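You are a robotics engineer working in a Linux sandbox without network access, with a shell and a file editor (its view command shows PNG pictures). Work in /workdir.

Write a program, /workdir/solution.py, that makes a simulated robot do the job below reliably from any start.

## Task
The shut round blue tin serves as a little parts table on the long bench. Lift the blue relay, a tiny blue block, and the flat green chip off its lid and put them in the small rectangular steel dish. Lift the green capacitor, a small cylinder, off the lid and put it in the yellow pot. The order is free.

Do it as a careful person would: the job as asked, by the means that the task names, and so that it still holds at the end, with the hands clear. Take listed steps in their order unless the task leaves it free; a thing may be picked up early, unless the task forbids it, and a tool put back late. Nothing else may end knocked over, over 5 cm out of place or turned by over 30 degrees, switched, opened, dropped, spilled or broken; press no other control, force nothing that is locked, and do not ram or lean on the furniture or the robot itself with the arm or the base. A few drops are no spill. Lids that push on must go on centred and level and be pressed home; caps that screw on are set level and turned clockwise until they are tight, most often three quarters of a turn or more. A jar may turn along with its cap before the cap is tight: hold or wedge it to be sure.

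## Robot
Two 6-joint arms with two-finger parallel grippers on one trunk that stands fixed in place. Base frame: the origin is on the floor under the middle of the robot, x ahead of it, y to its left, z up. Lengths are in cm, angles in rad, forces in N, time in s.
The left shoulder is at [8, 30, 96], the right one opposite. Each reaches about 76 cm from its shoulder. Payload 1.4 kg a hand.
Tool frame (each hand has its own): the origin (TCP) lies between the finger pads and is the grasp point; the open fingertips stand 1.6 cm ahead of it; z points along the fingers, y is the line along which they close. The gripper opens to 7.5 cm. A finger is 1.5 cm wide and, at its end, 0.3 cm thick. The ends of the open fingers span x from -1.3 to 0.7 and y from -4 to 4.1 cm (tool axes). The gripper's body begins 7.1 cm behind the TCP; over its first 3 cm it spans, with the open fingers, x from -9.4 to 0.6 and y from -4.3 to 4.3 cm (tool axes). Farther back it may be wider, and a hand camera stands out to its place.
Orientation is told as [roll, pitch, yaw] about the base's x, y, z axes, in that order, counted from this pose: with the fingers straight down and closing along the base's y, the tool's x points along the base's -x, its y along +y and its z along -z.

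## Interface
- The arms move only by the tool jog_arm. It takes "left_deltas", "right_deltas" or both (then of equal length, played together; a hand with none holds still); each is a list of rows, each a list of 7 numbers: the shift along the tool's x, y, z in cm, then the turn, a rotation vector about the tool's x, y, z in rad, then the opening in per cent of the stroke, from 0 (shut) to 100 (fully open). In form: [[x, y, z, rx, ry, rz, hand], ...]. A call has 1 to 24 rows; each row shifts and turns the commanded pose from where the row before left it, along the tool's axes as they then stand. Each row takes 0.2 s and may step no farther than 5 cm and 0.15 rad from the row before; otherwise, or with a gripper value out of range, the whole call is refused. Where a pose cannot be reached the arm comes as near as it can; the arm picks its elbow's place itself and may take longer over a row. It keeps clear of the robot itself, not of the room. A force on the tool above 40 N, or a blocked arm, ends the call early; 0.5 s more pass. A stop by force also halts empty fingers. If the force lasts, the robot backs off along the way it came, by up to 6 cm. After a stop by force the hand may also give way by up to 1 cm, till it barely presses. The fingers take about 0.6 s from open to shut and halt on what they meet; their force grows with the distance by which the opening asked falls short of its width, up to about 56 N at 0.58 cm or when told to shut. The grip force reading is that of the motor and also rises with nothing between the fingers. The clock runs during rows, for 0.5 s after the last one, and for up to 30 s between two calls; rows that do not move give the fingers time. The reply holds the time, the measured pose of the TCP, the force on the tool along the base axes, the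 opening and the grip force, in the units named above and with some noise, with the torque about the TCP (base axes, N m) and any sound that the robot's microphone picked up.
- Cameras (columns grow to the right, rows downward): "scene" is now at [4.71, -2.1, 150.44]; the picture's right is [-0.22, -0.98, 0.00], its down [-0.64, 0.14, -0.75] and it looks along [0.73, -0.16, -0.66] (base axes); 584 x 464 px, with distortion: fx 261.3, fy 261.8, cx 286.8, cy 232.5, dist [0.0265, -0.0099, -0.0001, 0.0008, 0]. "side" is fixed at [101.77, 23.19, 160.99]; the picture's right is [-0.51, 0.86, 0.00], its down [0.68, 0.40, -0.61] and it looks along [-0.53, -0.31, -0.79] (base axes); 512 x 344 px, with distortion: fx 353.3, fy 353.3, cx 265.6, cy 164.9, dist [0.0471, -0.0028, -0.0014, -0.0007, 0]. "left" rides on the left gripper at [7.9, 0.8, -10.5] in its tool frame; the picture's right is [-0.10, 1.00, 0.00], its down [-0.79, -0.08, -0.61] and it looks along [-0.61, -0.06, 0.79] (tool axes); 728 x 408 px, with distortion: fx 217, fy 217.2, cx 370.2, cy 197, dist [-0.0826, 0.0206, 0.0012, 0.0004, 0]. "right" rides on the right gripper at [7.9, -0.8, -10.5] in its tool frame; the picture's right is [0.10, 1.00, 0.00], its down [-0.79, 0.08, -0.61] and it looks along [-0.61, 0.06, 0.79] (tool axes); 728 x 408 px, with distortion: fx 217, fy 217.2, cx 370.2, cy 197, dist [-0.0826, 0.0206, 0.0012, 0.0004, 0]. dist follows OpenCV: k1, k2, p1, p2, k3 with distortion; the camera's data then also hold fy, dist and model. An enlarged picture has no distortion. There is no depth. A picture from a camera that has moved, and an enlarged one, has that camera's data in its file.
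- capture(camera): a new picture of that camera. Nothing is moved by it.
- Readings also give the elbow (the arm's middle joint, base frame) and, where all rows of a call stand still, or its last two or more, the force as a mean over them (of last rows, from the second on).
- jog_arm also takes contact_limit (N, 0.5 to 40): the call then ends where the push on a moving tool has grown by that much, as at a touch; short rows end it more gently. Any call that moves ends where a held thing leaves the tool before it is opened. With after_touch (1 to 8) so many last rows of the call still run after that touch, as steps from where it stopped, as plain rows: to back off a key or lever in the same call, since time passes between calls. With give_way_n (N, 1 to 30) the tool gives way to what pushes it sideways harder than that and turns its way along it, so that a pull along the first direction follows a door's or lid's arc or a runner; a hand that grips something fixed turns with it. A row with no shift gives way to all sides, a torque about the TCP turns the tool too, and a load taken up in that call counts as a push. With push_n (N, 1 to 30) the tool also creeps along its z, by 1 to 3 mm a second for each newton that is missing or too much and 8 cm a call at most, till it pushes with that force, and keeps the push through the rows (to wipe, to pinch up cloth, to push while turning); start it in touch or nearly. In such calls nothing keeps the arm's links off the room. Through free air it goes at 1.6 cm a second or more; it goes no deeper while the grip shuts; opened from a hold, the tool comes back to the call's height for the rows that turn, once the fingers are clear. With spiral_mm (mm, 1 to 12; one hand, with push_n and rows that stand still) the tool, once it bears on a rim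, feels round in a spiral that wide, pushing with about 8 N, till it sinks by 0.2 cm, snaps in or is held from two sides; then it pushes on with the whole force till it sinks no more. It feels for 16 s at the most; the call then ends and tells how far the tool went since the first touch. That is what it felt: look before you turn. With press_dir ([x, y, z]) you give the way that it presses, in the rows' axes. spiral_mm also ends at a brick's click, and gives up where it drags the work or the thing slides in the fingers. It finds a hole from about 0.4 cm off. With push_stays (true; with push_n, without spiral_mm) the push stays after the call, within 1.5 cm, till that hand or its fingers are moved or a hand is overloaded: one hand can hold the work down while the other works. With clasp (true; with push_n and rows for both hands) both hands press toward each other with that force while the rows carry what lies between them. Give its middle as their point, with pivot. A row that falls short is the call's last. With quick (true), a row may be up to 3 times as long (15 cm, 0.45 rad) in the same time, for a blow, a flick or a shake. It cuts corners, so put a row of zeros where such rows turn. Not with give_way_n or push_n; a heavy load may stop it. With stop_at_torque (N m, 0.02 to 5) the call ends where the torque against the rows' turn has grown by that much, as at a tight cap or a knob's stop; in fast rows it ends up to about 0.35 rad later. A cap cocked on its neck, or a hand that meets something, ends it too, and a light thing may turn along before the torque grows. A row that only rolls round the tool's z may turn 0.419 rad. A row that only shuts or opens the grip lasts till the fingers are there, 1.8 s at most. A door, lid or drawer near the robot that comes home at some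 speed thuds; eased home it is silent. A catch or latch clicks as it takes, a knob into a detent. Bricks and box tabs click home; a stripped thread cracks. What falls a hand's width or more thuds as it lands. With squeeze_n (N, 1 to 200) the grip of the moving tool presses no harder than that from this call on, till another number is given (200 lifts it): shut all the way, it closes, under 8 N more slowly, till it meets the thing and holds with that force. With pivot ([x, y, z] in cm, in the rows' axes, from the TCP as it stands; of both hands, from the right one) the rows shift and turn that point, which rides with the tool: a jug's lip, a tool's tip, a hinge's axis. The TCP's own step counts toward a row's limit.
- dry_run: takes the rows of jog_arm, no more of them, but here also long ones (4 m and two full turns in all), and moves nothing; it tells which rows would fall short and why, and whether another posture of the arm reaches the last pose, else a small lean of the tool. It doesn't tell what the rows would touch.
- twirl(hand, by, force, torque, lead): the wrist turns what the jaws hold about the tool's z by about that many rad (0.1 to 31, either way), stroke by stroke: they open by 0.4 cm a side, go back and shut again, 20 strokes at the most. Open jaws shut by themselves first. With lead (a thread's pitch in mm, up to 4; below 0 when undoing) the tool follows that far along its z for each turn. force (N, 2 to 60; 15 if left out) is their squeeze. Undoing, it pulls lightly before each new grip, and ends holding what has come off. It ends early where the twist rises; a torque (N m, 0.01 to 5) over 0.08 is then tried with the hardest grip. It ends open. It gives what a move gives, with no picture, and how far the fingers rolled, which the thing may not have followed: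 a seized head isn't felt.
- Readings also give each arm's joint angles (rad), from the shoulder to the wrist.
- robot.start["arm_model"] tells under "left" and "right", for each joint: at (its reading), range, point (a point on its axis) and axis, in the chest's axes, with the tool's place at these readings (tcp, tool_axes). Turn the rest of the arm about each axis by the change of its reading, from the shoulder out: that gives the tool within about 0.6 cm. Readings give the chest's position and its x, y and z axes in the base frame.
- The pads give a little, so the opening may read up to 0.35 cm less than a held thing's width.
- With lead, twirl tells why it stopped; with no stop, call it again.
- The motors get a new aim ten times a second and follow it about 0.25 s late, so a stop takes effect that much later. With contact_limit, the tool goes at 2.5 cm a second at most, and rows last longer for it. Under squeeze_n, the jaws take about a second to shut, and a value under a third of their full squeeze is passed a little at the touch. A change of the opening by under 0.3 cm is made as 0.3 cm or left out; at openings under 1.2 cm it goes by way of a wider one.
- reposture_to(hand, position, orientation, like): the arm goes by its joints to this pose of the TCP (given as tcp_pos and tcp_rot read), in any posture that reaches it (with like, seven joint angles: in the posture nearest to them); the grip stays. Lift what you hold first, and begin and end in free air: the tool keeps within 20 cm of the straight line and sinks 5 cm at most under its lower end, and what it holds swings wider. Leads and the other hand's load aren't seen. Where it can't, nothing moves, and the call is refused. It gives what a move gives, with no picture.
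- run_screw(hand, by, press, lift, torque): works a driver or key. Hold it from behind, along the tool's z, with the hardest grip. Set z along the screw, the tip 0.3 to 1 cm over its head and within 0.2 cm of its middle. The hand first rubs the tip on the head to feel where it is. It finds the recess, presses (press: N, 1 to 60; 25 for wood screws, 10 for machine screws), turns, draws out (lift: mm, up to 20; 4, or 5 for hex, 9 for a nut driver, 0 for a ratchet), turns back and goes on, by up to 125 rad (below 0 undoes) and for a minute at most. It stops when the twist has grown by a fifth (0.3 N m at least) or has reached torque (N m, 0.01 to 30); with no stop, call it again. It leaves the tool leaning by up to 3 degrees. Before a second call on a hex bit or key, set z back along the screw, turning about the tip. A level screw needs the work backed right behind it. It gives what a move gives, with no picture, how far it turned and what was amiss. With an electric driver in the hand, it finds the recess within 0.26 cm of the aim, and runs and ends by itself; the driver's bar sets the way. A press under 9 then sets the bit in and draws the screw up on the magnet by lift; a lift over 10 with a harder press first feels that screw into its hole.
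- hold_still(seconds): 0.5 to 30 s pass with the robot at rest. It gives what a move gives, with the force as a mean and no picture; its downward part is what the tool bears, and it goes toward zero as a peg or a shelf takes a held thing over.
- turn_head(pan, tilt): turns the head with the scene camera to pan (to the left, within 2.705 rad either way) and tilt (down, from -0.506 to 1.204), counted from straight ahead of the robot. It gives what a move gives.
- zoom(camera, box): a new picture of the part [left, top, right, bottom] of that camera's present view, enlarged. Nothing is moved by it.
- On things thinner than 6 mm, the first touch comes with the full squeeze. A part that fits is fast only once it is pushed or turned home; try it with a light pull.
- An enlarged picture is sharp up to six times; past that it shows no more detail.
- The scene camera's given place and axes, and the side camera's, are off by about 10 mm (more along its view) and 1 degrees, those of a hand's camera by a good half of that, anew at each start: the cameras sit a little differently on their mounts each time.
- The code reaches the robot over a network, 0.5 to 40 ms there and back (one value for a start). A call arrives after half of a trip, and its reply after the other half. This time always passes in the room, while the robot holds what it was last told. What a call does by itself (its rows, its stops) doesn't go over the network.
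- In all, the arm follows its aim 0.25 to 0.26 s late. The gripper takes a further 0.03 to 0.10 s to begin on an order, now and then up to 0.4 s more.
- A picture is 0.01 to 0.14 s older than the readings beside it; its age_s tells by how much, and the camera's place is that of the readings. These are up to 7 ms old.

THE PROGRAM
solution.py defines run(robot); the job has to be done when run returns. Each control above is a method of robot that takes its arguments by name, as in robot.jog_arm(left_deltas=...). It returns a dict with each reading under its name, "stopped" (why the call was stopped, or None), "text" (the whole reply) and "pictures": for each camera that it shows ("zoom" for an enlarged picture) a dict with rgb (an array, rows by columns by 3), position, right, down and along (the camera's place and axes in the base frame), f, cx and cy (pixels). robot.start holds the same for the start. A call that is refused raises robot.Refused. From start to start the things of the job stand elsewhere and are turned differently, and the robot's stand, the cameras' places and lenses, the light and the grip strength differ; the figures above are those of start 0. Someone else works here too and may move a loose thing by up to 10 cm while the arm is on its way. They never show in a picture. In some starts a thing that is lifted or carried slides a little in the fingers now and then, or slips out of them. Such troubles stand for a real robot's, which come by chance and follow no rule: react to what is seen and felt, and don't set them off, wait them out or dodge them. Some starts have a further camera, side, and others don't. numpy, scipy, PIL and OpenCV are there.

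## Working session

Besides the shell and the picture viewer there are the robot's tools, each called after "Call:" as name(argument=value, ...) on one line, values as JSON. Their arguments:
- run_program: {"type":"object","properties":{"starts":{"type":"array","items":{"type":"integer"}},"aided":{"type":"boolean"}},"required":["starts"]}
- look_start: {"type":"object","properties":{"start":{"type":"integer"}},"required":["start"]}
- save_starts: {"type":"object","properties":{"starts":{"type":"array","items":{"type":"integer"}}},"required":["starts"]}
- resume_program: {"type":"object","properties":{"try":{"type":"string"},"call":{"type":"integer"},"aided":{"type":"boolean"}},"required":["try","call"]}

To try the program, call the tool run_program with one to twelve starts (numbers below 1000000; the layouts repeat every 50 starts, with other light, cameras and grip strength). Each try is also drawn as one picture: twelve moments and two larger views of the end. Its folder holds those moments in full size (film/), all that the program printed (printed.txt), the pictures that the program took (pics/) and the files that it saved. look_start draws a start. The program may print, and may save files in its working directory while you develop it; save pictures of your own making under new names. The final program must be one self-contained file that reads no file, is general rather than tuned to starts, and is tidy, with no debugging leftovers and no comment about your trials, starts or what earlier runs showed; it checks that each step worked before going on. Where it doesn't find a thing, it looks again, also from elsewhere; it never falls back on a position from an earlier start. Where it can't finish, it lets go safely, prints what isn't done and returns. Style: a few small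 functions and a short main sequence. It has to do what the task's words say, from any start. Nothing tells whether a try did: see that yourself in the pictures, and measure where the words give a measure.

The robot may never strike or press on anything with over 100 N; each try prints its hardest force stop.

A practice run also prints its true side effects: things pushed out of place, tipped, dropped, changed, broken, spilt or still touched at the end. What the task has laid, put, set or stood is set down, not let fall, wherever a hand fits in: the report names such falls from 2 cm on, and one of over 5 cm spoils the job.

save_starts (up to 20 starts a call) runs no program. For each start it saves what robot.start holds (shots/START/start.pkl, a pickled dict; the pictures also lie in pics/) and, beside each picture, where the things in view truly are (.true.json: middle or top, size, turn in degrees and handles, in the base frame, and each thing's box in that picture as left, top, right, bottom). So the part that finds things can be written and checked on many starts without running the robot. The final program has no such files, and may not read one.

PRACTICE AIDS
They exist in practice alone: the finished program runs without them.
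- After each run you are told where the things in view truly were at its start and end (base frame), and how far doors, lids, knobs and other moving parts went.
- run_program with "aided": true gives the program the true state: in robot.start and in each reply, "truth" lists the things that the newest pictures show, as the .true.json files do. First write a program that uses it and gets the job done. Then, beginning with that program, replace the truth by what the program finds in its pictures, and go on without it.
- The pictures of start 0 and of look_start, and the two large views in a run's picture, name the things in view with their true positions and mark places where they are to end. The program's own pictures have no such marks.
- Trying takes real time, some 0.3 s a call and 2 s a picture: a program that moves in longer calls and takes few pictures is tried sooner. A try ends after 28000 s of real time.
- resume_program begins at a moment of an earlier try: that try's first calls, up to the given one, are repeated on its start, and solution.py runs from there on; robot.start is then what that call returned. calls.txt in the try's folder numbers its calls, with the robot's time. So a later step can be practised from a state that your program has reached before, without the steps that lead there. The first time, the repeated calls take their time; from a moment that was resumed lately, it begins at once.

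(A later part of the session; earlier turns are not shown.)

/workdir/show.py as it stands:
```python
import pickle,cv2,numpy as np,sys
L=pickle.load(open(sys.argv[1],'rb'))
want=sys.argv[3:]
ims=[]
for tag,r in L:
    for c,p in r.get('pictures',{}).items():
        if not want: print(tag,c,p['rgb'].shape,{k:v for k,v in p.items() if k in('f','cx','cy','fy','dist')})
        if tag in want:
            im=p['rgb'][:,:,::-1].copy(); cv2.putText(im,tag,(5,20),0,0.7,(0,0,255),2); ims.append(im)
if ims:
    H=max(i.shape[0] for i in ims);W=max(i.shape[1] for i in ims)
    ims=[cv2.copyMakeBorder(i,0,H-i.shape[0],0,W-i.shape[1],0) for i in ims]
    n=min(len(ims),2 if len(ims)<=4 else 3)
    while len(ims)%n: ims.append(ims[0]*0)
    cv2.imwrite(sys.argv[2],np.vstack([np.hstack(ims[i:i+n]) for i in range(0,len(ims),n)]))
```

Call:
run_program(starts=[2,3,4,7], aided=true)

```text
start 2: the program ran to its end; ended at 48 s after 55 calls; force stops 0; side effects: none; picture: runs/004_start2/film.png
truly, at the start (base frame, cm): bulged capacitor middle [45.9, -8.9, 88.2], turned 180.0 degrees; yellow pot middle [68.2, -23.1, 83.0], turned -30.0 degrees; relay middle [43.7, -1.0, 87.8], turned -180.0 degrees; screw dish middle [48.4, 14.0, 78.9], turned 159.0 degrees; memory chip middle [50.0, 2.8, 87.3], turned -180.0 degrees; lid middle [50.0, -4.0, 86.8], turned -180.0 degrees; biscuit tin middle [50.0, -4.0, 82.2], turned -180.0 degrees; power board middle [69.0, -53.0, 81.3], turned -87.0 degrees
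truly, at the end (base frame, cm): bulged capacitor middle [44.2, -7.5, 87.6], turned -139.0 degrees; yellow pot middle [68.2, -23.1, 83.0], turned -30.0 degrees; relay middle [43.7, -1.0, 87.8], turned -180.0 degrees; screw dish middle [48.4, 14.0, 78.9], turned 159.0 degrees; memory chip middle [54.9, 1.6, 87.2], turned 179.0 degrees; lid middle [50.0, -4.0, 86.8], turned 180.0 degrees; biscuit tin middle [50.0, -4.0, 82.2], turned 180.0 degrees; power board middle [69.0, -53.0, 81.3], turned -87.0 degrees
 F [1.3, -0.2, -0.4] gap 7.5 0.1 None [] t 14.5
left go [46.  -2.  91.8] err [0.06 0.13 0.38] [-0.49 -0.06  0.11] F [-8.1, 8.3, -3.3] gap 7.5 0.1 None [] t 16.2
left go [46.  -2.  91.8] err [0.06 0.13 0.4 ] [-0.49 -0.06 -0.01] F [-2.4, 2.8, -0.3] gap 7.5 0.1 None [] t 17.3
left go [46.  -2.  91.8] err [0.07 0.13 0.4 ] [-0.42 -0.2   0.04] F [-1.9, 3.8, -0.1] gap 4.49 0.1 None [] t 18.7
left go [46.  -2.  91.8] err [0.07 0.14 0.4 ] [-0.42 -0.2   0.04] F [-2.7, 2.3, -0.1] gap 1.89 0.1 None [] t 20.1
left go [46.  -2.  91.8] err [0.08 0.14 0.4 ] [-0.42 -0.2   0.04] F [-1.8, 2.6, -0.6] gap 0.0 45.2 None [] t 21.5
left go [40. 30. 99.] err [-0.09 -0.03 -0.54] [0.51 0.71 0.1 ] F [-2.7, -1.0, -2.9] gap 7.43 0.1 None [] t 24.5
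right go [ 40. -30.  99.] err [-0.07 -0.08 -0.5 ] [0.11 0.71 0.02] F [2.9, -0.6, 0.3] gap 7.5 0.1 None [] t 25.9
right go [ 46.  -22.   97.8] err [-0.26 -0.27  0.08] [-0.27 -0.02 -0.51] F [-5.6, -1.3, -2.2] gap 7.5 0.0 None [] t 27.4
right go [ 45.  -11.   97.8] err [-0.08 -0.17  0.06] [ 0.05  0.01 -0.05] F [-1.9, -2.3, -1.5] gap 7.5 0.1 None [] t 29.0
right go [ 45.  -11.   97.8] err [ 0.13 -0.03 -0.05] [ 0.35 -0.19  0.3 ] F [0.8, -0.4, -0.1] gap 7.5 0.1 None [] t 30.6
right go [ 48.  -10.   92.8] err [-0.21  0.08  0.24] [ 0.25 -0.19  0.02] F [-4.6, -2.2, -1.1] gap 7.5 0.0 None [] t 31.8
right go [44.  -8.  92.8] err [ 0.22 -0.16 -0.27] [-0.37 -0.12 -0.27] F [2.2, 1.3, 0.8] gap 7.5 0.1 None [] t 32.9
right go [44.  -8.  92.8] err [ 0.11  0.01 -0.36] [-0.46  0.58 -0.29] F [4.5, 3.1, 1.2] gap 7.5 0.1 None [] t 34.5
right go [ 53.  -18.   94.8] err [-0.19  0.13  0.15] [ 0.19 -0.32  0.71] F [-4.2, -1.5, -2.1] gap 7.5 0.1 None [] t 36.3
right go [ 42.  -20.   92.8] err [ 0.26  0.1  -0.26] [-0.01  0.16 -0.38] F [4.3, 1.5, 0.2] gap 7.5 0.1 None [] t 38.5
right go [46.  -6.  91.8] err [-0.14 -0.18  0.25] [ 0.4  -0.08  0.36] F [-6.0, -5.2, -2.9] gap 7.5 0.0 None [] t 40.1
right go [46.  -6.  91.8] err [-0.14 -0.16  0.26] [ 0.4  -0.08  0.36] F [-4.7, -4.1, -1.3] gap 7.5 0.1 None [] t 41.2
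right go [46.  -6.  91.8] err [-0.11 -0.19  0.28] [ 0.28 -0.24  0.11] F [-4.2, -3.2, -1.5] gap 4.49 0.1 None [] t 42.6
right go [46.  -6.  91.8] err [ 0.03 -0.14  0.34] [ 0.36 -0.33  0.14] F [-2.1, -1.6, 0.2] gap 1.89 0.1 None [] t 44.0
right go [46.  -6.  91.8] err [-0.09 -0.21  0.3 ] [ 0.12 -0.04  0.18] F [-3.9, -3.3, -1.6] gap 0.0 45.5 None [] t 45.4
right go [ 40. -30.  99.] err [-0.07 -0.01 -0.46] [-0.28  0.6  -0.06] F [2.5, 0.7, 0.2] gap 7.5 0.0 None [] t 47.8

start 3: the program ran to its end; ended at 48 s after 55 calls; force stops 0; side effects: none; picture: runs/004_start3/film.png
truly, at the start (base frame, cm): bulged capacitor middle [50.9, -8.9, 88.2], turned 180.0 degrees; yellow pot middle [71.9, -25.1, 83.0], turned -152.0 degrees; relay middle [48.7, -1.0, 87.8], turned -180.0 degrees; screw dish middle [61.6, 20.3, 78.9], turned 23.0 degrees; memory chip middle [55.0, 2.8, 87.3], turned -180.0 degrees; lid middle [55.0, -4.0, 86.8], turned -180.0 degrees; biscuit tin middle [55.0, -4.0, 82.2], turned -180.0 degrees; power board middle [74.0, -53.0, 81.3], turned -87.0 degrees
truly, at the end (base frame, cm): bulged capacitor middle [50.9, -8.9, 88.2], turned 180.0 degrees; yellow pot middle [71.9, -25.1, 83.0], turned -152.0 degrees; relay middle [48.0, -0.8, 87.7], turned 177.0 degrees; screw dish middle [61.6, 20.3, 78.9], turned 23.0 degrees; memory chip middle [61.4, -0.5, 87.2], turned -176.0 degrees; lid middle [55.0, -4.0, 86.8], turned -180.0 degrees; biscuit tin middle [55.0, -4.0, 82.2], turned -180.0 degrees
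3] F [6.0, -2.9, 0.4] gap 7.5 0.0 None [] t 14.6
left go [51.  -2.  91.8] err [ 0.48 -0.08  0.97] [-1.42 -1.18 -0.21] F [-5.9, 4.1, -2.1] gap 7.5 0.1 None [] t 16.2
left go [51.  -2.  91.8] err [0.31 0.03 0.89] [-1.12 -0.61 -0.24] F [-11.0, 8.2, -3.9] gap 7.5 0.0 None [] t 17.3
left go [51.  -2.  91.8] err [0.35 0.06 0.77] [-0.73 -0.77 -0.04] F [-4.4, 3.3, -0.5] gap 4.5 0.0 None [] t 18.7
left go [51.  -2.  91.8] err [ 0.28  0.15 -0.37] [ 0.03  0.51 -0.06] F [6.6, -3.9, 1.6] gap 1.9 0.1 None [] t 20.1
left go [51.  -2.  91.8] err [ 0.27  0.14 -0.38] [ 0.13  0.49 -0.13] F [6.1, -3.8, 1.4] gap 0.0 39.2 None [] t 21.4
left go [40. 30. 99.] err [ 0.09  0.09 -0.44] [0.39 1.11 0.19] F [1.5, 0.1, -0.3] gap 7.49 0.0 None [] t 24.4
right go [ 40. -30.  99.] err [-0.21 -0.12 -0.63] [0.17 0.88 0.03] F [-0.2, 0.6, -3.8] gap 7.5 0.1 None [] t 25.8
right go [ 51.  -22.   97.8] err [-0.25 -0.07 -0.1 ] [-0.28  0.04 -0.39] F [-0.6, -0.1, 1.8] gap 7.5 0.0 None [] t 27.5
right go [ 50.  -11.   97.8] err [-0.1   0.1   0.28] [ 0.36 -0.16  0.22] F [-5.8, -1.6, -2.0] gap 7.5 0.1 None [] t 29.1
right go [ 50.  -11.   97.8] err [0.17 0.02 0.14] [ 0.25 -0.36  0.02] F [0.7, 0.0, 0.8] gap 7.5 0.1 None [] t 30.7
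right go [ 53.  -10.   92.8] err [-0.31 -0.12  0.38] [-0.   -0.02 -0.11] F [-5.6, -2.3, -1.3] gap 7.5 0.1 None [] t 31.8
right go [49.  -8.  92.8] err [ 0.2  -0.3  -0.18] [-0.37 -0.29  0.14] F [-1.0, -1.4, -1.4] gap 7.5 0.0 None [] t 33.0
right go [49.  -8.  92.8] err [ 0.07 -0.13 -0.4 ] [-0.37  0.74 -0.36] F [3.9, 2.4, -0.1] gap 7.5 0.1 None [] t 34.6
right go [ 58.  -18.   94.8] err [-0.03  0.27  0.42] [ 0.32 -0.32  0.52] F [-5.9, -1.1, -0.7] gap 7.5 0.1 None [] t 36.4
right go [ 47.  -20.   92.8] err [ 0.23  0.25 -0.29] [-0.24  0.09 -0.35] F [4.3, 1.8, -0.1] gap 7.5 0.0 None [] t 38.5
right go [51.  -6.  91.8] err [-0.07 -0.26  0.32] [ 0.4  -0.08  0.19] F [-8.7, -5.7, -1.6] gap 7.5 0.1 None [] t 40.1
right go [51.  -6.  91.8] err [-0.07 -0.23  0.34] [ 0.4  -0.08  0.19] F [-5.5, -3.1, -2.0] gap 7.5 0.0 None [] t 41.2
right go [51.  -6.  91.8] err [-0.04 -0.27  0.34] [ 0.23 -0.25 -0.03] F [-3.0, -2.0, -0.6] gap 4.5 0.0 None [] t 43.0
right go [51.  -6.  91.8] err [ 0.11 -0.23  0.17] [ 0.2  -0.14 -0.08] F [1.8, 0.5, -0.1] gap 1.9 0.0 None [] t 44.4
right go [51.  -6.  91.8] err [ 0.03 -0.24 -0.02] [ 0.15  0.03 -0.03] F [1.5, 0.6, 1.5] gap 0.0 39.1 None [] t 45.8
right go [ 40. -30.  99.] err [ 0.19  0.1  -0.29] [-0.56  0.43 -0.12] F [3.5, 0.6, 0.7] gap 7.47 0.2 None [] t 48.4

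start 4: the program ran to its end; ended at 48 s after 55 calls; force stops 0; side effects: none; picture: runs/004_start4/film.png
truly, at the start (base frame, cm): bulged capacitor middle [50.9, -8.9, 88.2], turned 180.0 degrees; yellow pot middle [74.3, -22.7, 83.0], turned -107.0 degrees; relay middle [48.7, -1.0, 87.8], turned -180.0 degrees; screw dish middle [68.3, 19.4, 78.9], turned 90.0 degrees; memory chip middle [55.0, 2.8, 87.3], turned -180.0 degrees; lid middle [55.0, -4.0, 86.8], turned -180.0 degrees; biscuit tin middle [55.0, -4.0, 82.2], turned -180.0 degrees; power board middle [74.0, -53.0, 81.3], turned -87.0 degrees
truly, at the end (base frame, cm): bulged capacitor middle [51.0, -8.8, 88.2], turned -180.0 degrees; yellow pot middle [74.3, -22.7, 83.0], turned -107.0 degrees; relay middle [48.7, -1.0, 87.8], turned -180.0 degrees; screw dish middle [68.3, 19.4, 78.9], turned 90.0 degrees; memory chip middle [55.0, 2.8, 87.3], turned -180.0 degrees; lid middle [55.0, -4.0, 86.8], turned 180.0 degrees; biscuit tin middle [55.0, -4.0, 82.2], turned 180.0 degrees
.8] gap 7.51 0.0 None [] t 14.6
left go [51.  -2.  91.8] err [-0.12 -0.07  0.05] [ 0.03  0.1  -0.07] F [5.4, -3.9, 2.2] gap 7.51 0.0 None [] t 16.2
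left go [51.  -2.  91.8] err [-0.13 -0.06  0.01] [ 0.03  0.1  -0.07] F [1.5, -0.3, 0.6] gap 7.51 0.1 None [] t 17.4
left go [51.  -2.  91.8] err [-0.11 -0.06  0.01] [ 0.03  0.1  -0.07] F [-1.3, 2.0, -1.3] gap 4.49 0.0 None [] t 18.7
left go [51.  -2.  91.8] err [-0.11 -0.06  0.01] [ 0.03  0.1  -0.07] F [-1.5, 2.5, -0.4] gap 1.91 0.0 None [] t 20.1
left go [51.  -2.  91.8] err [-0.1  -0.06  0.01] [ 0.03  0.1  -0.07] F [-3.0, 1.1, -1.2] gap 0.0 38.9 None [] t 21.4
left go [40. 30. 99.] err [ 0.32  0.09 -0.02] [ 0.28 -0.32  0.23] F [0.2, -1.0, -0.2] gap 7.48 0.1 None [] t 24.4
right go [ 40. -30.  99.] err [ 0.07  0.12 -0.6 ] [-0.    0.83  0.17] F [6.7, 0.2, 2.1] gap 7.51 0.0 None [] t 25.9
right go [ 51.  -22.   97.8] err [-0.32 -0.24  0.23] [ 0.1   0.02 -0.57] F [-3.7, -1.5, -0.6] gap 7.51 0.0 None [] t 27.7
right go [ 50.  -11.   97.8] err [-0.07 -0.04  0.38] [ 0.2  -0.18  0.26] F [0.2, -0.6, 0.3] gap 7.51 0.0 None [] t 29.2
right go [ 50.  -11.   97.8] err [ 0.   -0.17 -0.29] [-0.1   0.38 -0.05] F [-3.0, -1.7, -2.6] gap 7.51 0.0 None [] t 30.8
right go [ 53.  -10.   92.8] err [-0.22 -0.02  0.1 ] [ 0.    0.27 -0.11] F [-10.8, -5.7, -2.3] gap 7.51 0.1 None [] t 31.9
right go [49.  -8.  92.8] err [ 0.2  -0.04 -0.43] [-0.48 -0.12 -0.19] F [10.2, 6.6, 1.9] gap 7.51 0.0 None [] t 33.2
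right go [49.  -8.  92.8] err [ 0.    0.02 -0.42] [-0.33  0.51 -0.1 ] F [5.8, 3.0, 0.3] gap 7.51 0.1 None [] t 34.8
right go [ 58.  -18.   94.8] err [0.09 0.04 0.42] [ 0.14 -0.61  0.27] F [-4.6, -0.4, -0.4] gap 7.51 0.1 None [] t 36.5
right go [ 47.  -20.   92.8] err [ 0.23  0.21 -0.36] [-0.24 -0.07 -0.44] F [6.1, 1.7, 0.6] gap 7.51 0.0 None [] t 38.7
right go [51.  -6.  91.8] err [ 0.34 -0.01  0.42] [ 0.55 -0.28  0.24] F [-11.0, -5.5, -2.5] gap 7.51 0.0 None [] t 40.2
right go [51.  -6.  91.8] err [0.31 0.11 0.48] [ 0.55 -0.28  0.35] F [-5.8, -3.5, -0.8] gap 7.51 0.1 None [] t 41.4
right go [51.  -6.  91.8] err [0.31 0.11 0.48] [ 0.45 -0.31  0.07] F [-5.6, -3.3, -0.9] gap 4.49 0.0 None [] t 42.7
right go [51.  -6.  91.8] err [0.31 0.11 0.47] [ 0.43 -0.2   0.19] F [-5.7, -3.1, -1.4] gap 1.91 0.0 None [] t 44.1
right go [51.  -6.  91.8] err [0.39 0.14 0.5 ] [ 0.4  -0.5   0.14] F [1.5, 0.1, 1.8] gap 0.0 39.8 None [] t 45.4
right go [ 40. -30.  99.] err [ 0.01  0.08 -0.1 ] [-0.28 -0.32 -0.17] F [5.0, 0.1, 1.9] gap 7.48 0.0 None [] t 48.0

start 7: the program ran to its end; ended at 48 s after 55 calls; force stops 0; side effects: none; picture: runs/004_start7/film.png
truly, at the start (base frame, cm): bulged capacitor middle [45.9, -3.9, 88.2], turned 180.0 degrees; yellow pot middle [60.2, -24.3, 83.0], turned -120.0 degrees; relay middle [43.7, 4.0, 87.8], turned -180.0 degrees; screw dish middle [52.8, 17.3, 78.9], turned 177.0 degrees; memory chip middle [50.0, 7.8, 87.3], turned -180.0 degrees; lid middle [50.0, 1.0, 86.8], turned -180.0 degrees; biscuit tin middle [50.0, 1.0, 82.2], turned -180.0 degrees; power board middle [69.0, -48.0, 81.3], turned -87.0 degrees; timing board middle [58.0, -66.0, 80.6], turned -85.0 degrees
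truly, at the end (base frame, cm): bulged capacitor middle [45.9, -3.9, 88.2], turned 180.0 degrees; yellow pot middle [60.2, -24.3, 83.0], turned -120.0 degrees; relay middle [43.7, 4.0, 87.8], turned -180.0 degrees; screw dish middle [52.8, 17.3, 78.9], turned 177.0 degrees; memory chip middle [54.3, 7.0, 87.2], turned -179.0 degrees; lid middle [50.0, 1.0, 86.8], turned -180.0 degrees; biscuit tin middle [50.0, 1.0, 82.2], turned -180.0 degrees; power board middle [69.0, -48.0, 81.3], turned -87.0 degrees; timing board middle [58.0, -66.0, 80.6], turned -85.0 degrees
27] F [2.6, 0.2, -0.7] gap 7.5 0.1 None [] t 14.3
left go [46.   3.  91.8] err [-0.26  0.06  0.13] [-0.25  0.05 -0.19] F [-7.2, 6.1, -2.1] gap 7.5 0.1 None [] t 15.9
left go [46.   3.  91.8] err [-0.25  0.04  0.15] [-0.27 -0.   -0.25] F [-4.8, 3.8, -1.4] gap 7.5 0.1 None [] t 17.0
left go [46.   3.  91.8] err [-0.21  0.03  0.16] [-0.4  -0.09 -0.07] F [-0.9, -0.4, 0.8] gap 4.5 0.1 None [] t 18.4
left go [46.   3.  91.8] err [-0.21  0.03  0.16] [-0.31 -0.17 -0.14] F [-1.3, 0.4, -0.6] gap 1.9 0.0 None [] t 19.8
left go [46.   3.  91.8] err [-0.12  0.02  0.14] [-0.45 -0.31 -0.07] F [1.8, -1.0, 1.6] gap 0.0 39.9 None [] t 21.2
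left go [40. 30. 99.] err [-0.24  0.12 -0.41] [0.28 0.77 0.23] F [-2.4, -0.4, -3.5] gap 7.47 0.0 None [] t 23.8
right go [ 40. -30.  99.] err [ 0.19  0.07 -0.4 ] [0.11 0.83 0.19] F [5.6, 1.2, 2.0] gap 7.5 0.0 None [] t 25.4
right go [ 46.  -17.   97.8] err [-0.37 -0.01 -0.01] [0.12 0.14 0.25] F [-4.2, -2.7, -1.3] gap 7.5 0.0 None [] t 27.1
right go [45.  -6.  97.8] err [-0.06 -0.11  0.07] [ 0.4  -0.01  0.27] F [-2.8, -2.5, -1.2] gap 7.5 0.2 None [] t 28.7
right go [45.  -6.  97.8] err [ 0.03 -0.15  0.26] [ 0.61 -0.42  0.21] F [-2.5, -2.3, 0.4] gap 7.5 0.1 None [] t 30.3
right go [48.  -5.  92.8] err [-0.39 -0.01  0.18] [-0.1   0.5  -0.05] F [-6.3, -4.2, -3.2] gap 7.5 0.1 None [] t 31.5
right go [44.  -3.  92.8] err [ 0.17 -0.29 -0.09] [-0.11 -0.17 -0.16] F [-1.9, -0.8, -1.4] gap 7.5 0.0 None [] t 32.6
right go [44.  -3.  92.8] err [ 0.2  -0.1  -0.31] [-0.44  0.53 -0.86] F [3.8, 2.9, 0.4] gap 7.5 0.0 None [] t 34.2
right go [ 53.  -13.   94.8] err [-0.31 -0.1   0.32] [ 0.14 -0.21  0.5 ] F [-9.0, -3.6, -2.6] gap 7.5 0.1 None [] t 36.0
right go [ 42.  -15.   92.8] err [ 0.22  0.06 -0.12] [-0.11 -0.27 -0.58] F [3.9, 2.5, 0.1] gap 7.5 0.0 None [] t 38.2
right go [46.  -1.  91.8] err [ 0.1  -0.2   0.11] [ 0.5  -0.06  0.24] F [-8.0, -6.3, -2.2] gap 7.5 0.0 None [] t 39.9
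right go [46.  -1.  91.8] err [ 0.11 -0.2   0.13] [ 0.47 -0.18  0.21] F [-5.1, -3.6, -1.1] gap 7.5 0.0 None [] t 41.0
right go [46.  -1.  91.8] err [ 0.13 -0.23  0.14] [ 0.35 -0.33  0.02] F [-1.3, -2.1, -0.3] gap 4.5 0.1 None [] t 42.4
right go [46.  -1.  91.8] err [ 0.15 -0.25  0.06] [ 0.3  -0.11  0.02] F [-0.6, -1.6, -0.1] gap 1.9 0.1 None [] t 43.8
right go [46.  -1.  91.8] err [ 0.25 -0.2   0.08] [ 0.47 -0.36 -0.04] F [1.6, 1.6, 2.0] gap 0.0 40.1 None [] t 45.2
right go [ 40. -30.  99.] err [-0.09 -0.17 -0.5 ] [-0.5   0.71 -0.33] F [4.7, 0.6, 0.1] gap 7.5 0.0 None [] t 48.0
```

```bash
cd /workdir; python3 show.py runs/004_start2/log.pkl v/a.png left0 left1 left2 left3 left4 left5 left6 left7 right0 right3 right4 right7; python3 - <<'E'
import pickle
for s in (2,3,4,7):
    L=pickle.load(open(f'/workdir/runs/004_start{s}/log.pkl','rb'))
    prev={}
    for tag,r in L:
        for t in r.get('truth',[]):
            if prev.get(t['name'],t['centre'])!=t['centre']: print(s,tag,r['clock'],t)
            prev[t['name']]=t['centre']
E
```

```text
Traceback (most recent call last):
  File "<stdin>", line 7, in <module>
KeyError: 'clock'
```

View /workdir/v/a.png

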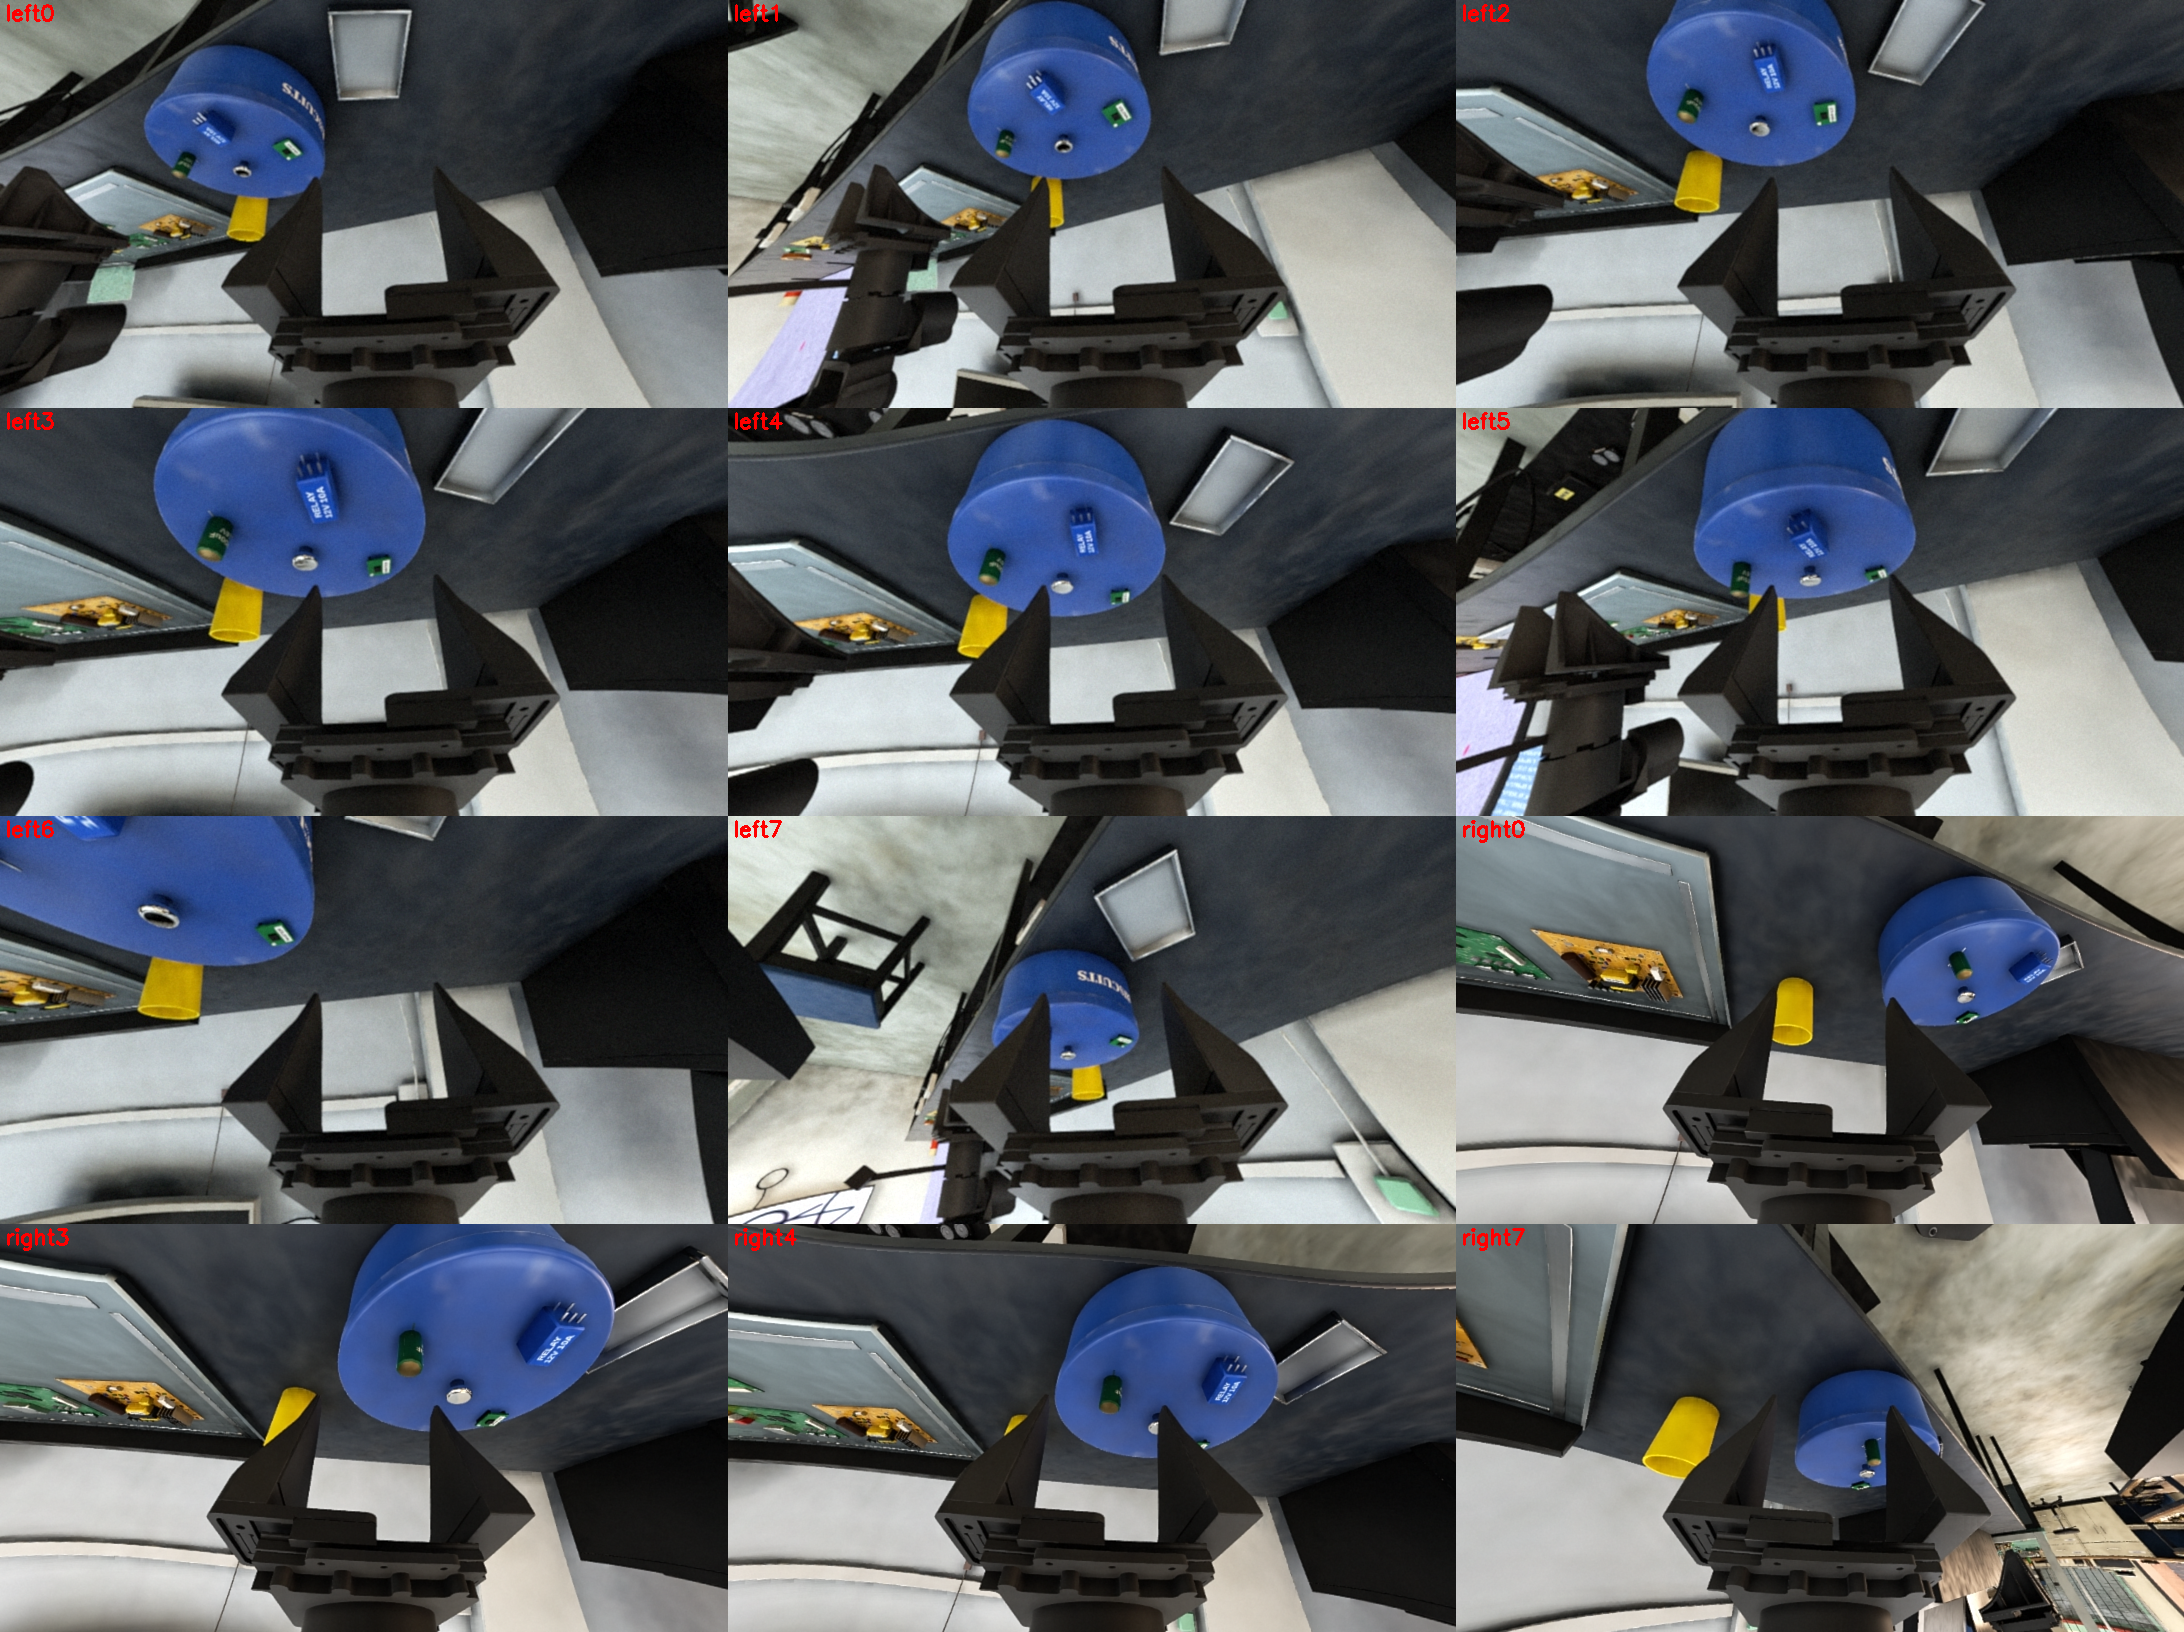

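```bash
cd /workdir; python3 - <<'E'
import pickle
for s in (2,3,4,7):
    L=pickle.load(open(f'/workdir/runs/004_start{s}/log.pkl','rb'))
    prev={}
    for tag,r in L:
        for t in r.get('truth',[]):
            if prev.get(t['name'],t['centre'])!=t['centre']: print(s,tag,t)
            prev[t['name']]=t['centre']
print(L[3][1].keys(), L[3][1]['text'])
E
cat > crop.py <<'E'
import pickle,cv2,sys
L=dict(pickle.load(open(sys.argv[1],'rb')))
p=list(L[sys.argv[2]]['pictures'].values())[0]
x0,y0,x1,y1,k=map(int,sys.argv[3:8])
cv2.imwrite('v/crop.png',cv2.resize(p['rgb'][y0:y1,x0:x1,::-1],None,fx=k,fy=k,interpolation=cv2.INTER_CUBIC))
E
python3 show.py runs/004_start3/log.pkl v/a.png left_g100 left_g60 left_g25 left_g0 right_g100 right_g0; python3 crop.py runs/003_start1/log.pkl z_tin 120 90 500 462 3
```

```text
2 left3 {'name': 'memory chip', 'centre': [54.9, 1.6, 87.2], 'size': [2.8, 2.2, 0.9], 'yaw': 179.0, 'tilt': 4, 'foot_top_z': [86.6, 87.8]}
2 right_g25 {'name': 'bulged capacitor', 'centre': [44.2, -7.5, 87.6], 'size': [2.6, 1.5, 2.8], 'yaw': -139.0, 'tilt': 91, 'foot_top_z': [86.2, 89.0]}
3 left3 {'name': 'memory chip', 'centre': [61.4, -0.5, 87.2], 'size': [2.8, 2.2, 0.9], 'yaw': -176.0, 'tilt': 4, 'foot_top_z': [86.6, 87.8]}
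3 right0 {'name': 'relay', 'centre': [48.0, -0.8, 87.7], 'size': [3.3, 1.6, 2.0], 'yaw': 177.0, 'tilt': 4, 'foot_top_z': [86.6, 88.9]}
7 left3 {'name': 'memory chip', 'centre': [51.4, 7.6, 87.3], 'size': [2.8, 2.2, 0.9], 'yaw': -180.0, 'tilt': 4, 'foot_top_z': [86.7, 87.8]}
7 left4 {'name': 'memory chip', 'centre': [54.3, 7.0, 87.2], 'size': [2.8, 2.2, 0.9], 'yaw': -179.0, 'tilt': 4, 'foot_top_z': [86.6, 87.8]}
dict_keys(['stopped', 'text', 'taken', 'truth', 'pictures']) taken
```

View /workdir/v/a.png

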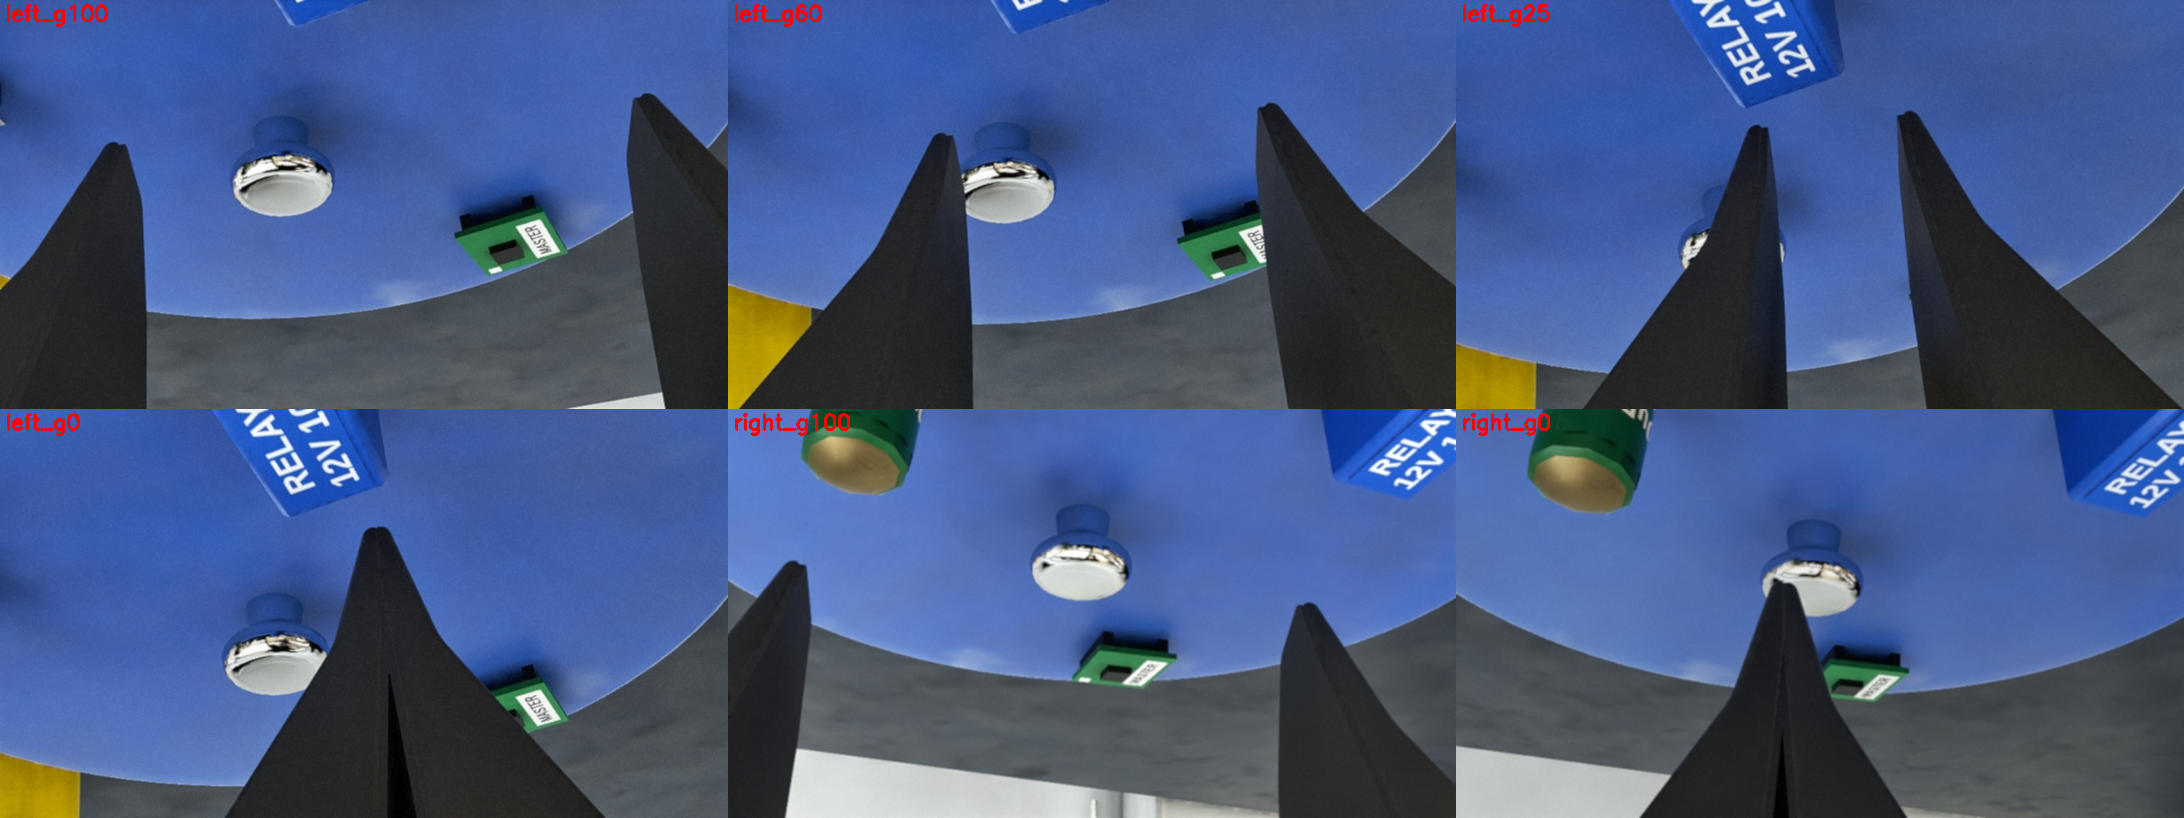

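View /workdir/v/crop.png

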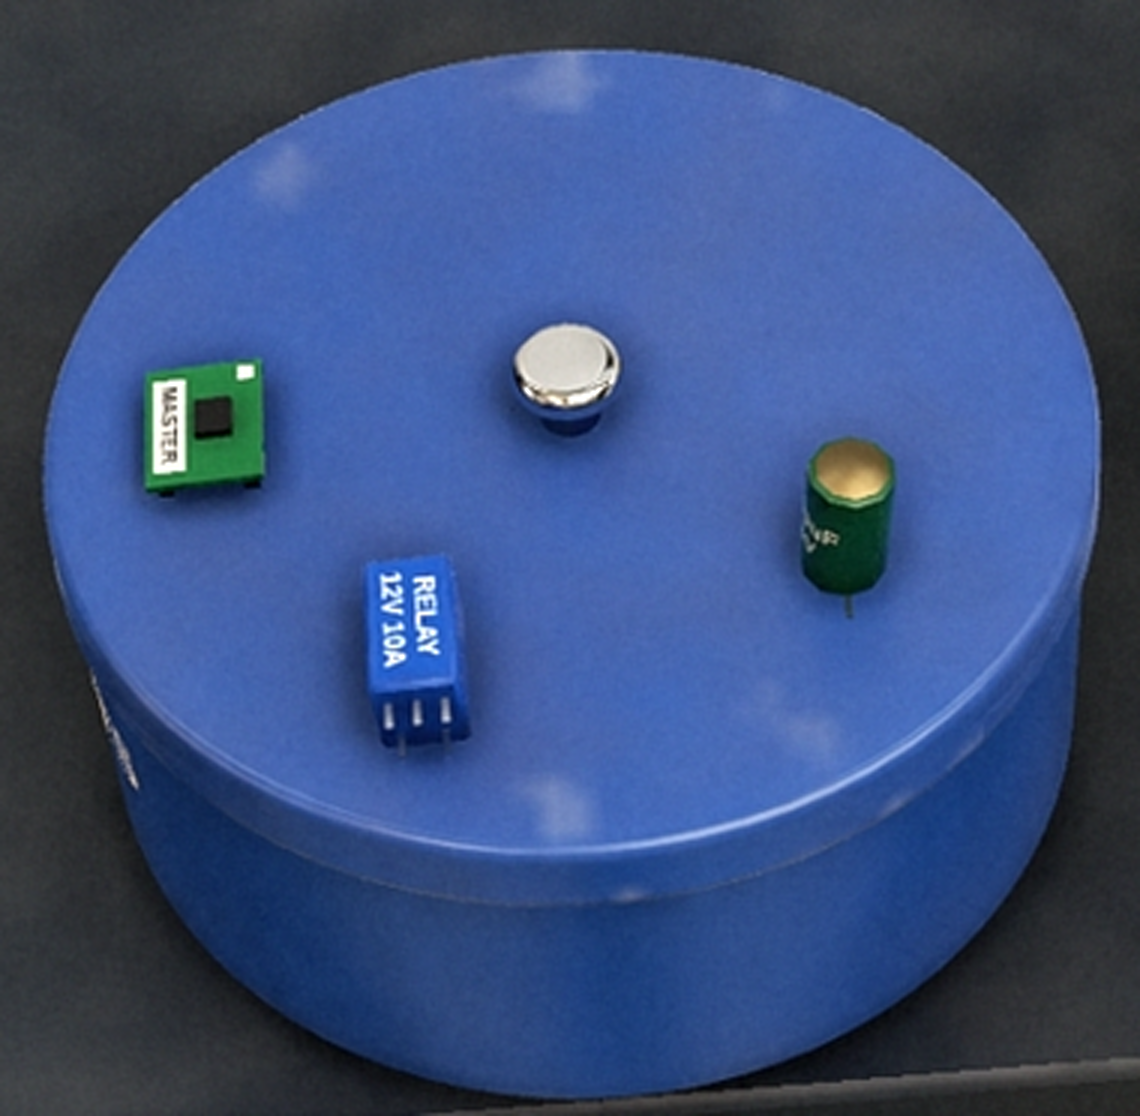

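```bash
cd /workdir; cat > geo.py <<'E'
import numpy as np, cv2, pickle
from scipy.spatial.transform import Rotation as Rot
from scipy.optimize import least_squares
np.set_printoptions(precision=2,suppress=True,linewidth=160)
class View:
    def __init__(s,p):
        s.rgb=p['rgb']; s.pos=np.array(p['position'],float)
        s.R=Rot.from_matrix(np.column_stack([p['right'],p['down'],p['along']])).as_matrix()
        s.f=p['f']; s.c=np.array([p['cx'],p['cy']]); s.valid=np.ones(s.rgb.shape[:2],np.uint8)
        if 'dist' in p:
            K=np.array([[p['f'],0,p['cx']],[0,p['fy'],p['cy']],[0,0,1]]);K2=K.copy();K2[1,1]=p['f']
            s.rgb=cv2.undistort(s.rgb,K,np.array(p['dist']),None,K2); s.valid=cv2.undistort(s.valid*255,K,np.array(p['dist']),None,K2)//255
    def proj(s,P,pos=None,R=None):
        q=(np.asarray(P,float)-(s.pos if pos is None else pos))@(s.R if R is None else R)
        return s.c+s.f*q[...,:2]/np.maximum(q[...,2:],0.5)
    def plane(s,px,z):
        px=np.asarray(px,float);d=np.concatenate([(px-s.c)/s.f,np.ones(px.shape[:-1]+(1,))],-1)@s.R.T
        return s.pos+d*(z-s.pos[2])/d[...,2:]
def rings(prof,n=72):
    a=np.linspace(0,2*np.pi,n,endpoint=False)
    return np.vstack([np.c_[r*np.cos(a),r*np.sin(a),np.full(n,z)] for r,z in prof])
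def box(l,w,z0,z1): return np.array([[x*l/2,y*w/2,z] for x in(-1,1) for y in(-1,1) for z in(z0,z1)])
def sdist(px,pts):
    h=px[cv2.convexHull(px.astype(np.float32),returnPoints=False)[:,0]]
    e=np.roll(h,-1,0)-h; n=np.c_[e[:,1],-e[:,0]]; n/=np.linalg.norm(n,axis=1)[:,None]+1e-12
    return (pts@n.T-(h*n).sum(1)).max(1)
def chans(v,s=0.7):
    return cv2.GaussianBlur(v.rgb.astype(np.float32),(0,0),s).transpose(2,0,1)
def blobs(m,mina):
    n,lab,st,cen=cv2.connectedComponentsWithStats(m.astype(np.uint8))
    return [(lab==i) for i in np.argsort(-st[:,4]) if i>0 and st[i,4]>=mina]
def outline(v,m,hull=2.0):
    c=max(cv2.findContours(m.astype(np.uint8),cv2.RETR_EXTERNAL,cv2.CHAIN_APPROX_NONE)[0],key=len)[:,0].astype(float)
    ok=cv2.erode(v.valid,np.ones((7,7),np.uint8),borderValue=0)[c[:,1].astype(int),c[:,0].astype(int)]>0
    if hull: ok&=sdist(c,c)>-hull
    return c[ok]
E
python3 - <<'E'
import sys; sys.path.insert(0,'/workdir')
from geo import *
ims=[]
for s in (2,3,4,7):
    L=dict(pickle.load(open(f'/workdir/runs/004_start{s}/log.pkl','rb')))
    row=[]
    for tag in ('z_tin','left3','right4'):
        v=View(list(L[tag]['pictures'].values())[0]); r,g,b=chans(v)
        a=cv2.applyColorMap(np.clip((b-r)/(b+r+10)*300,0,255).astype(np.uint8),cv2.COLORMAP_TURBO)
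        sl=(slice(50,400),slice(100,480)) if tag=='z_tin' else (slice(0,250),slice(130,600))
        f=lambda a:cv2.resize(a[sl],None,fx=280/a[sl].shape[0],fy=280/a[sl].shape[0])
        row+=[f(v.rgb[:,:,::-1]),f(a)]
    ims.append(np.hstack(row))
cv2.imwrite('/workdir/v/a.png',np.vstack(ims))
E
```

```text
(no output)
```

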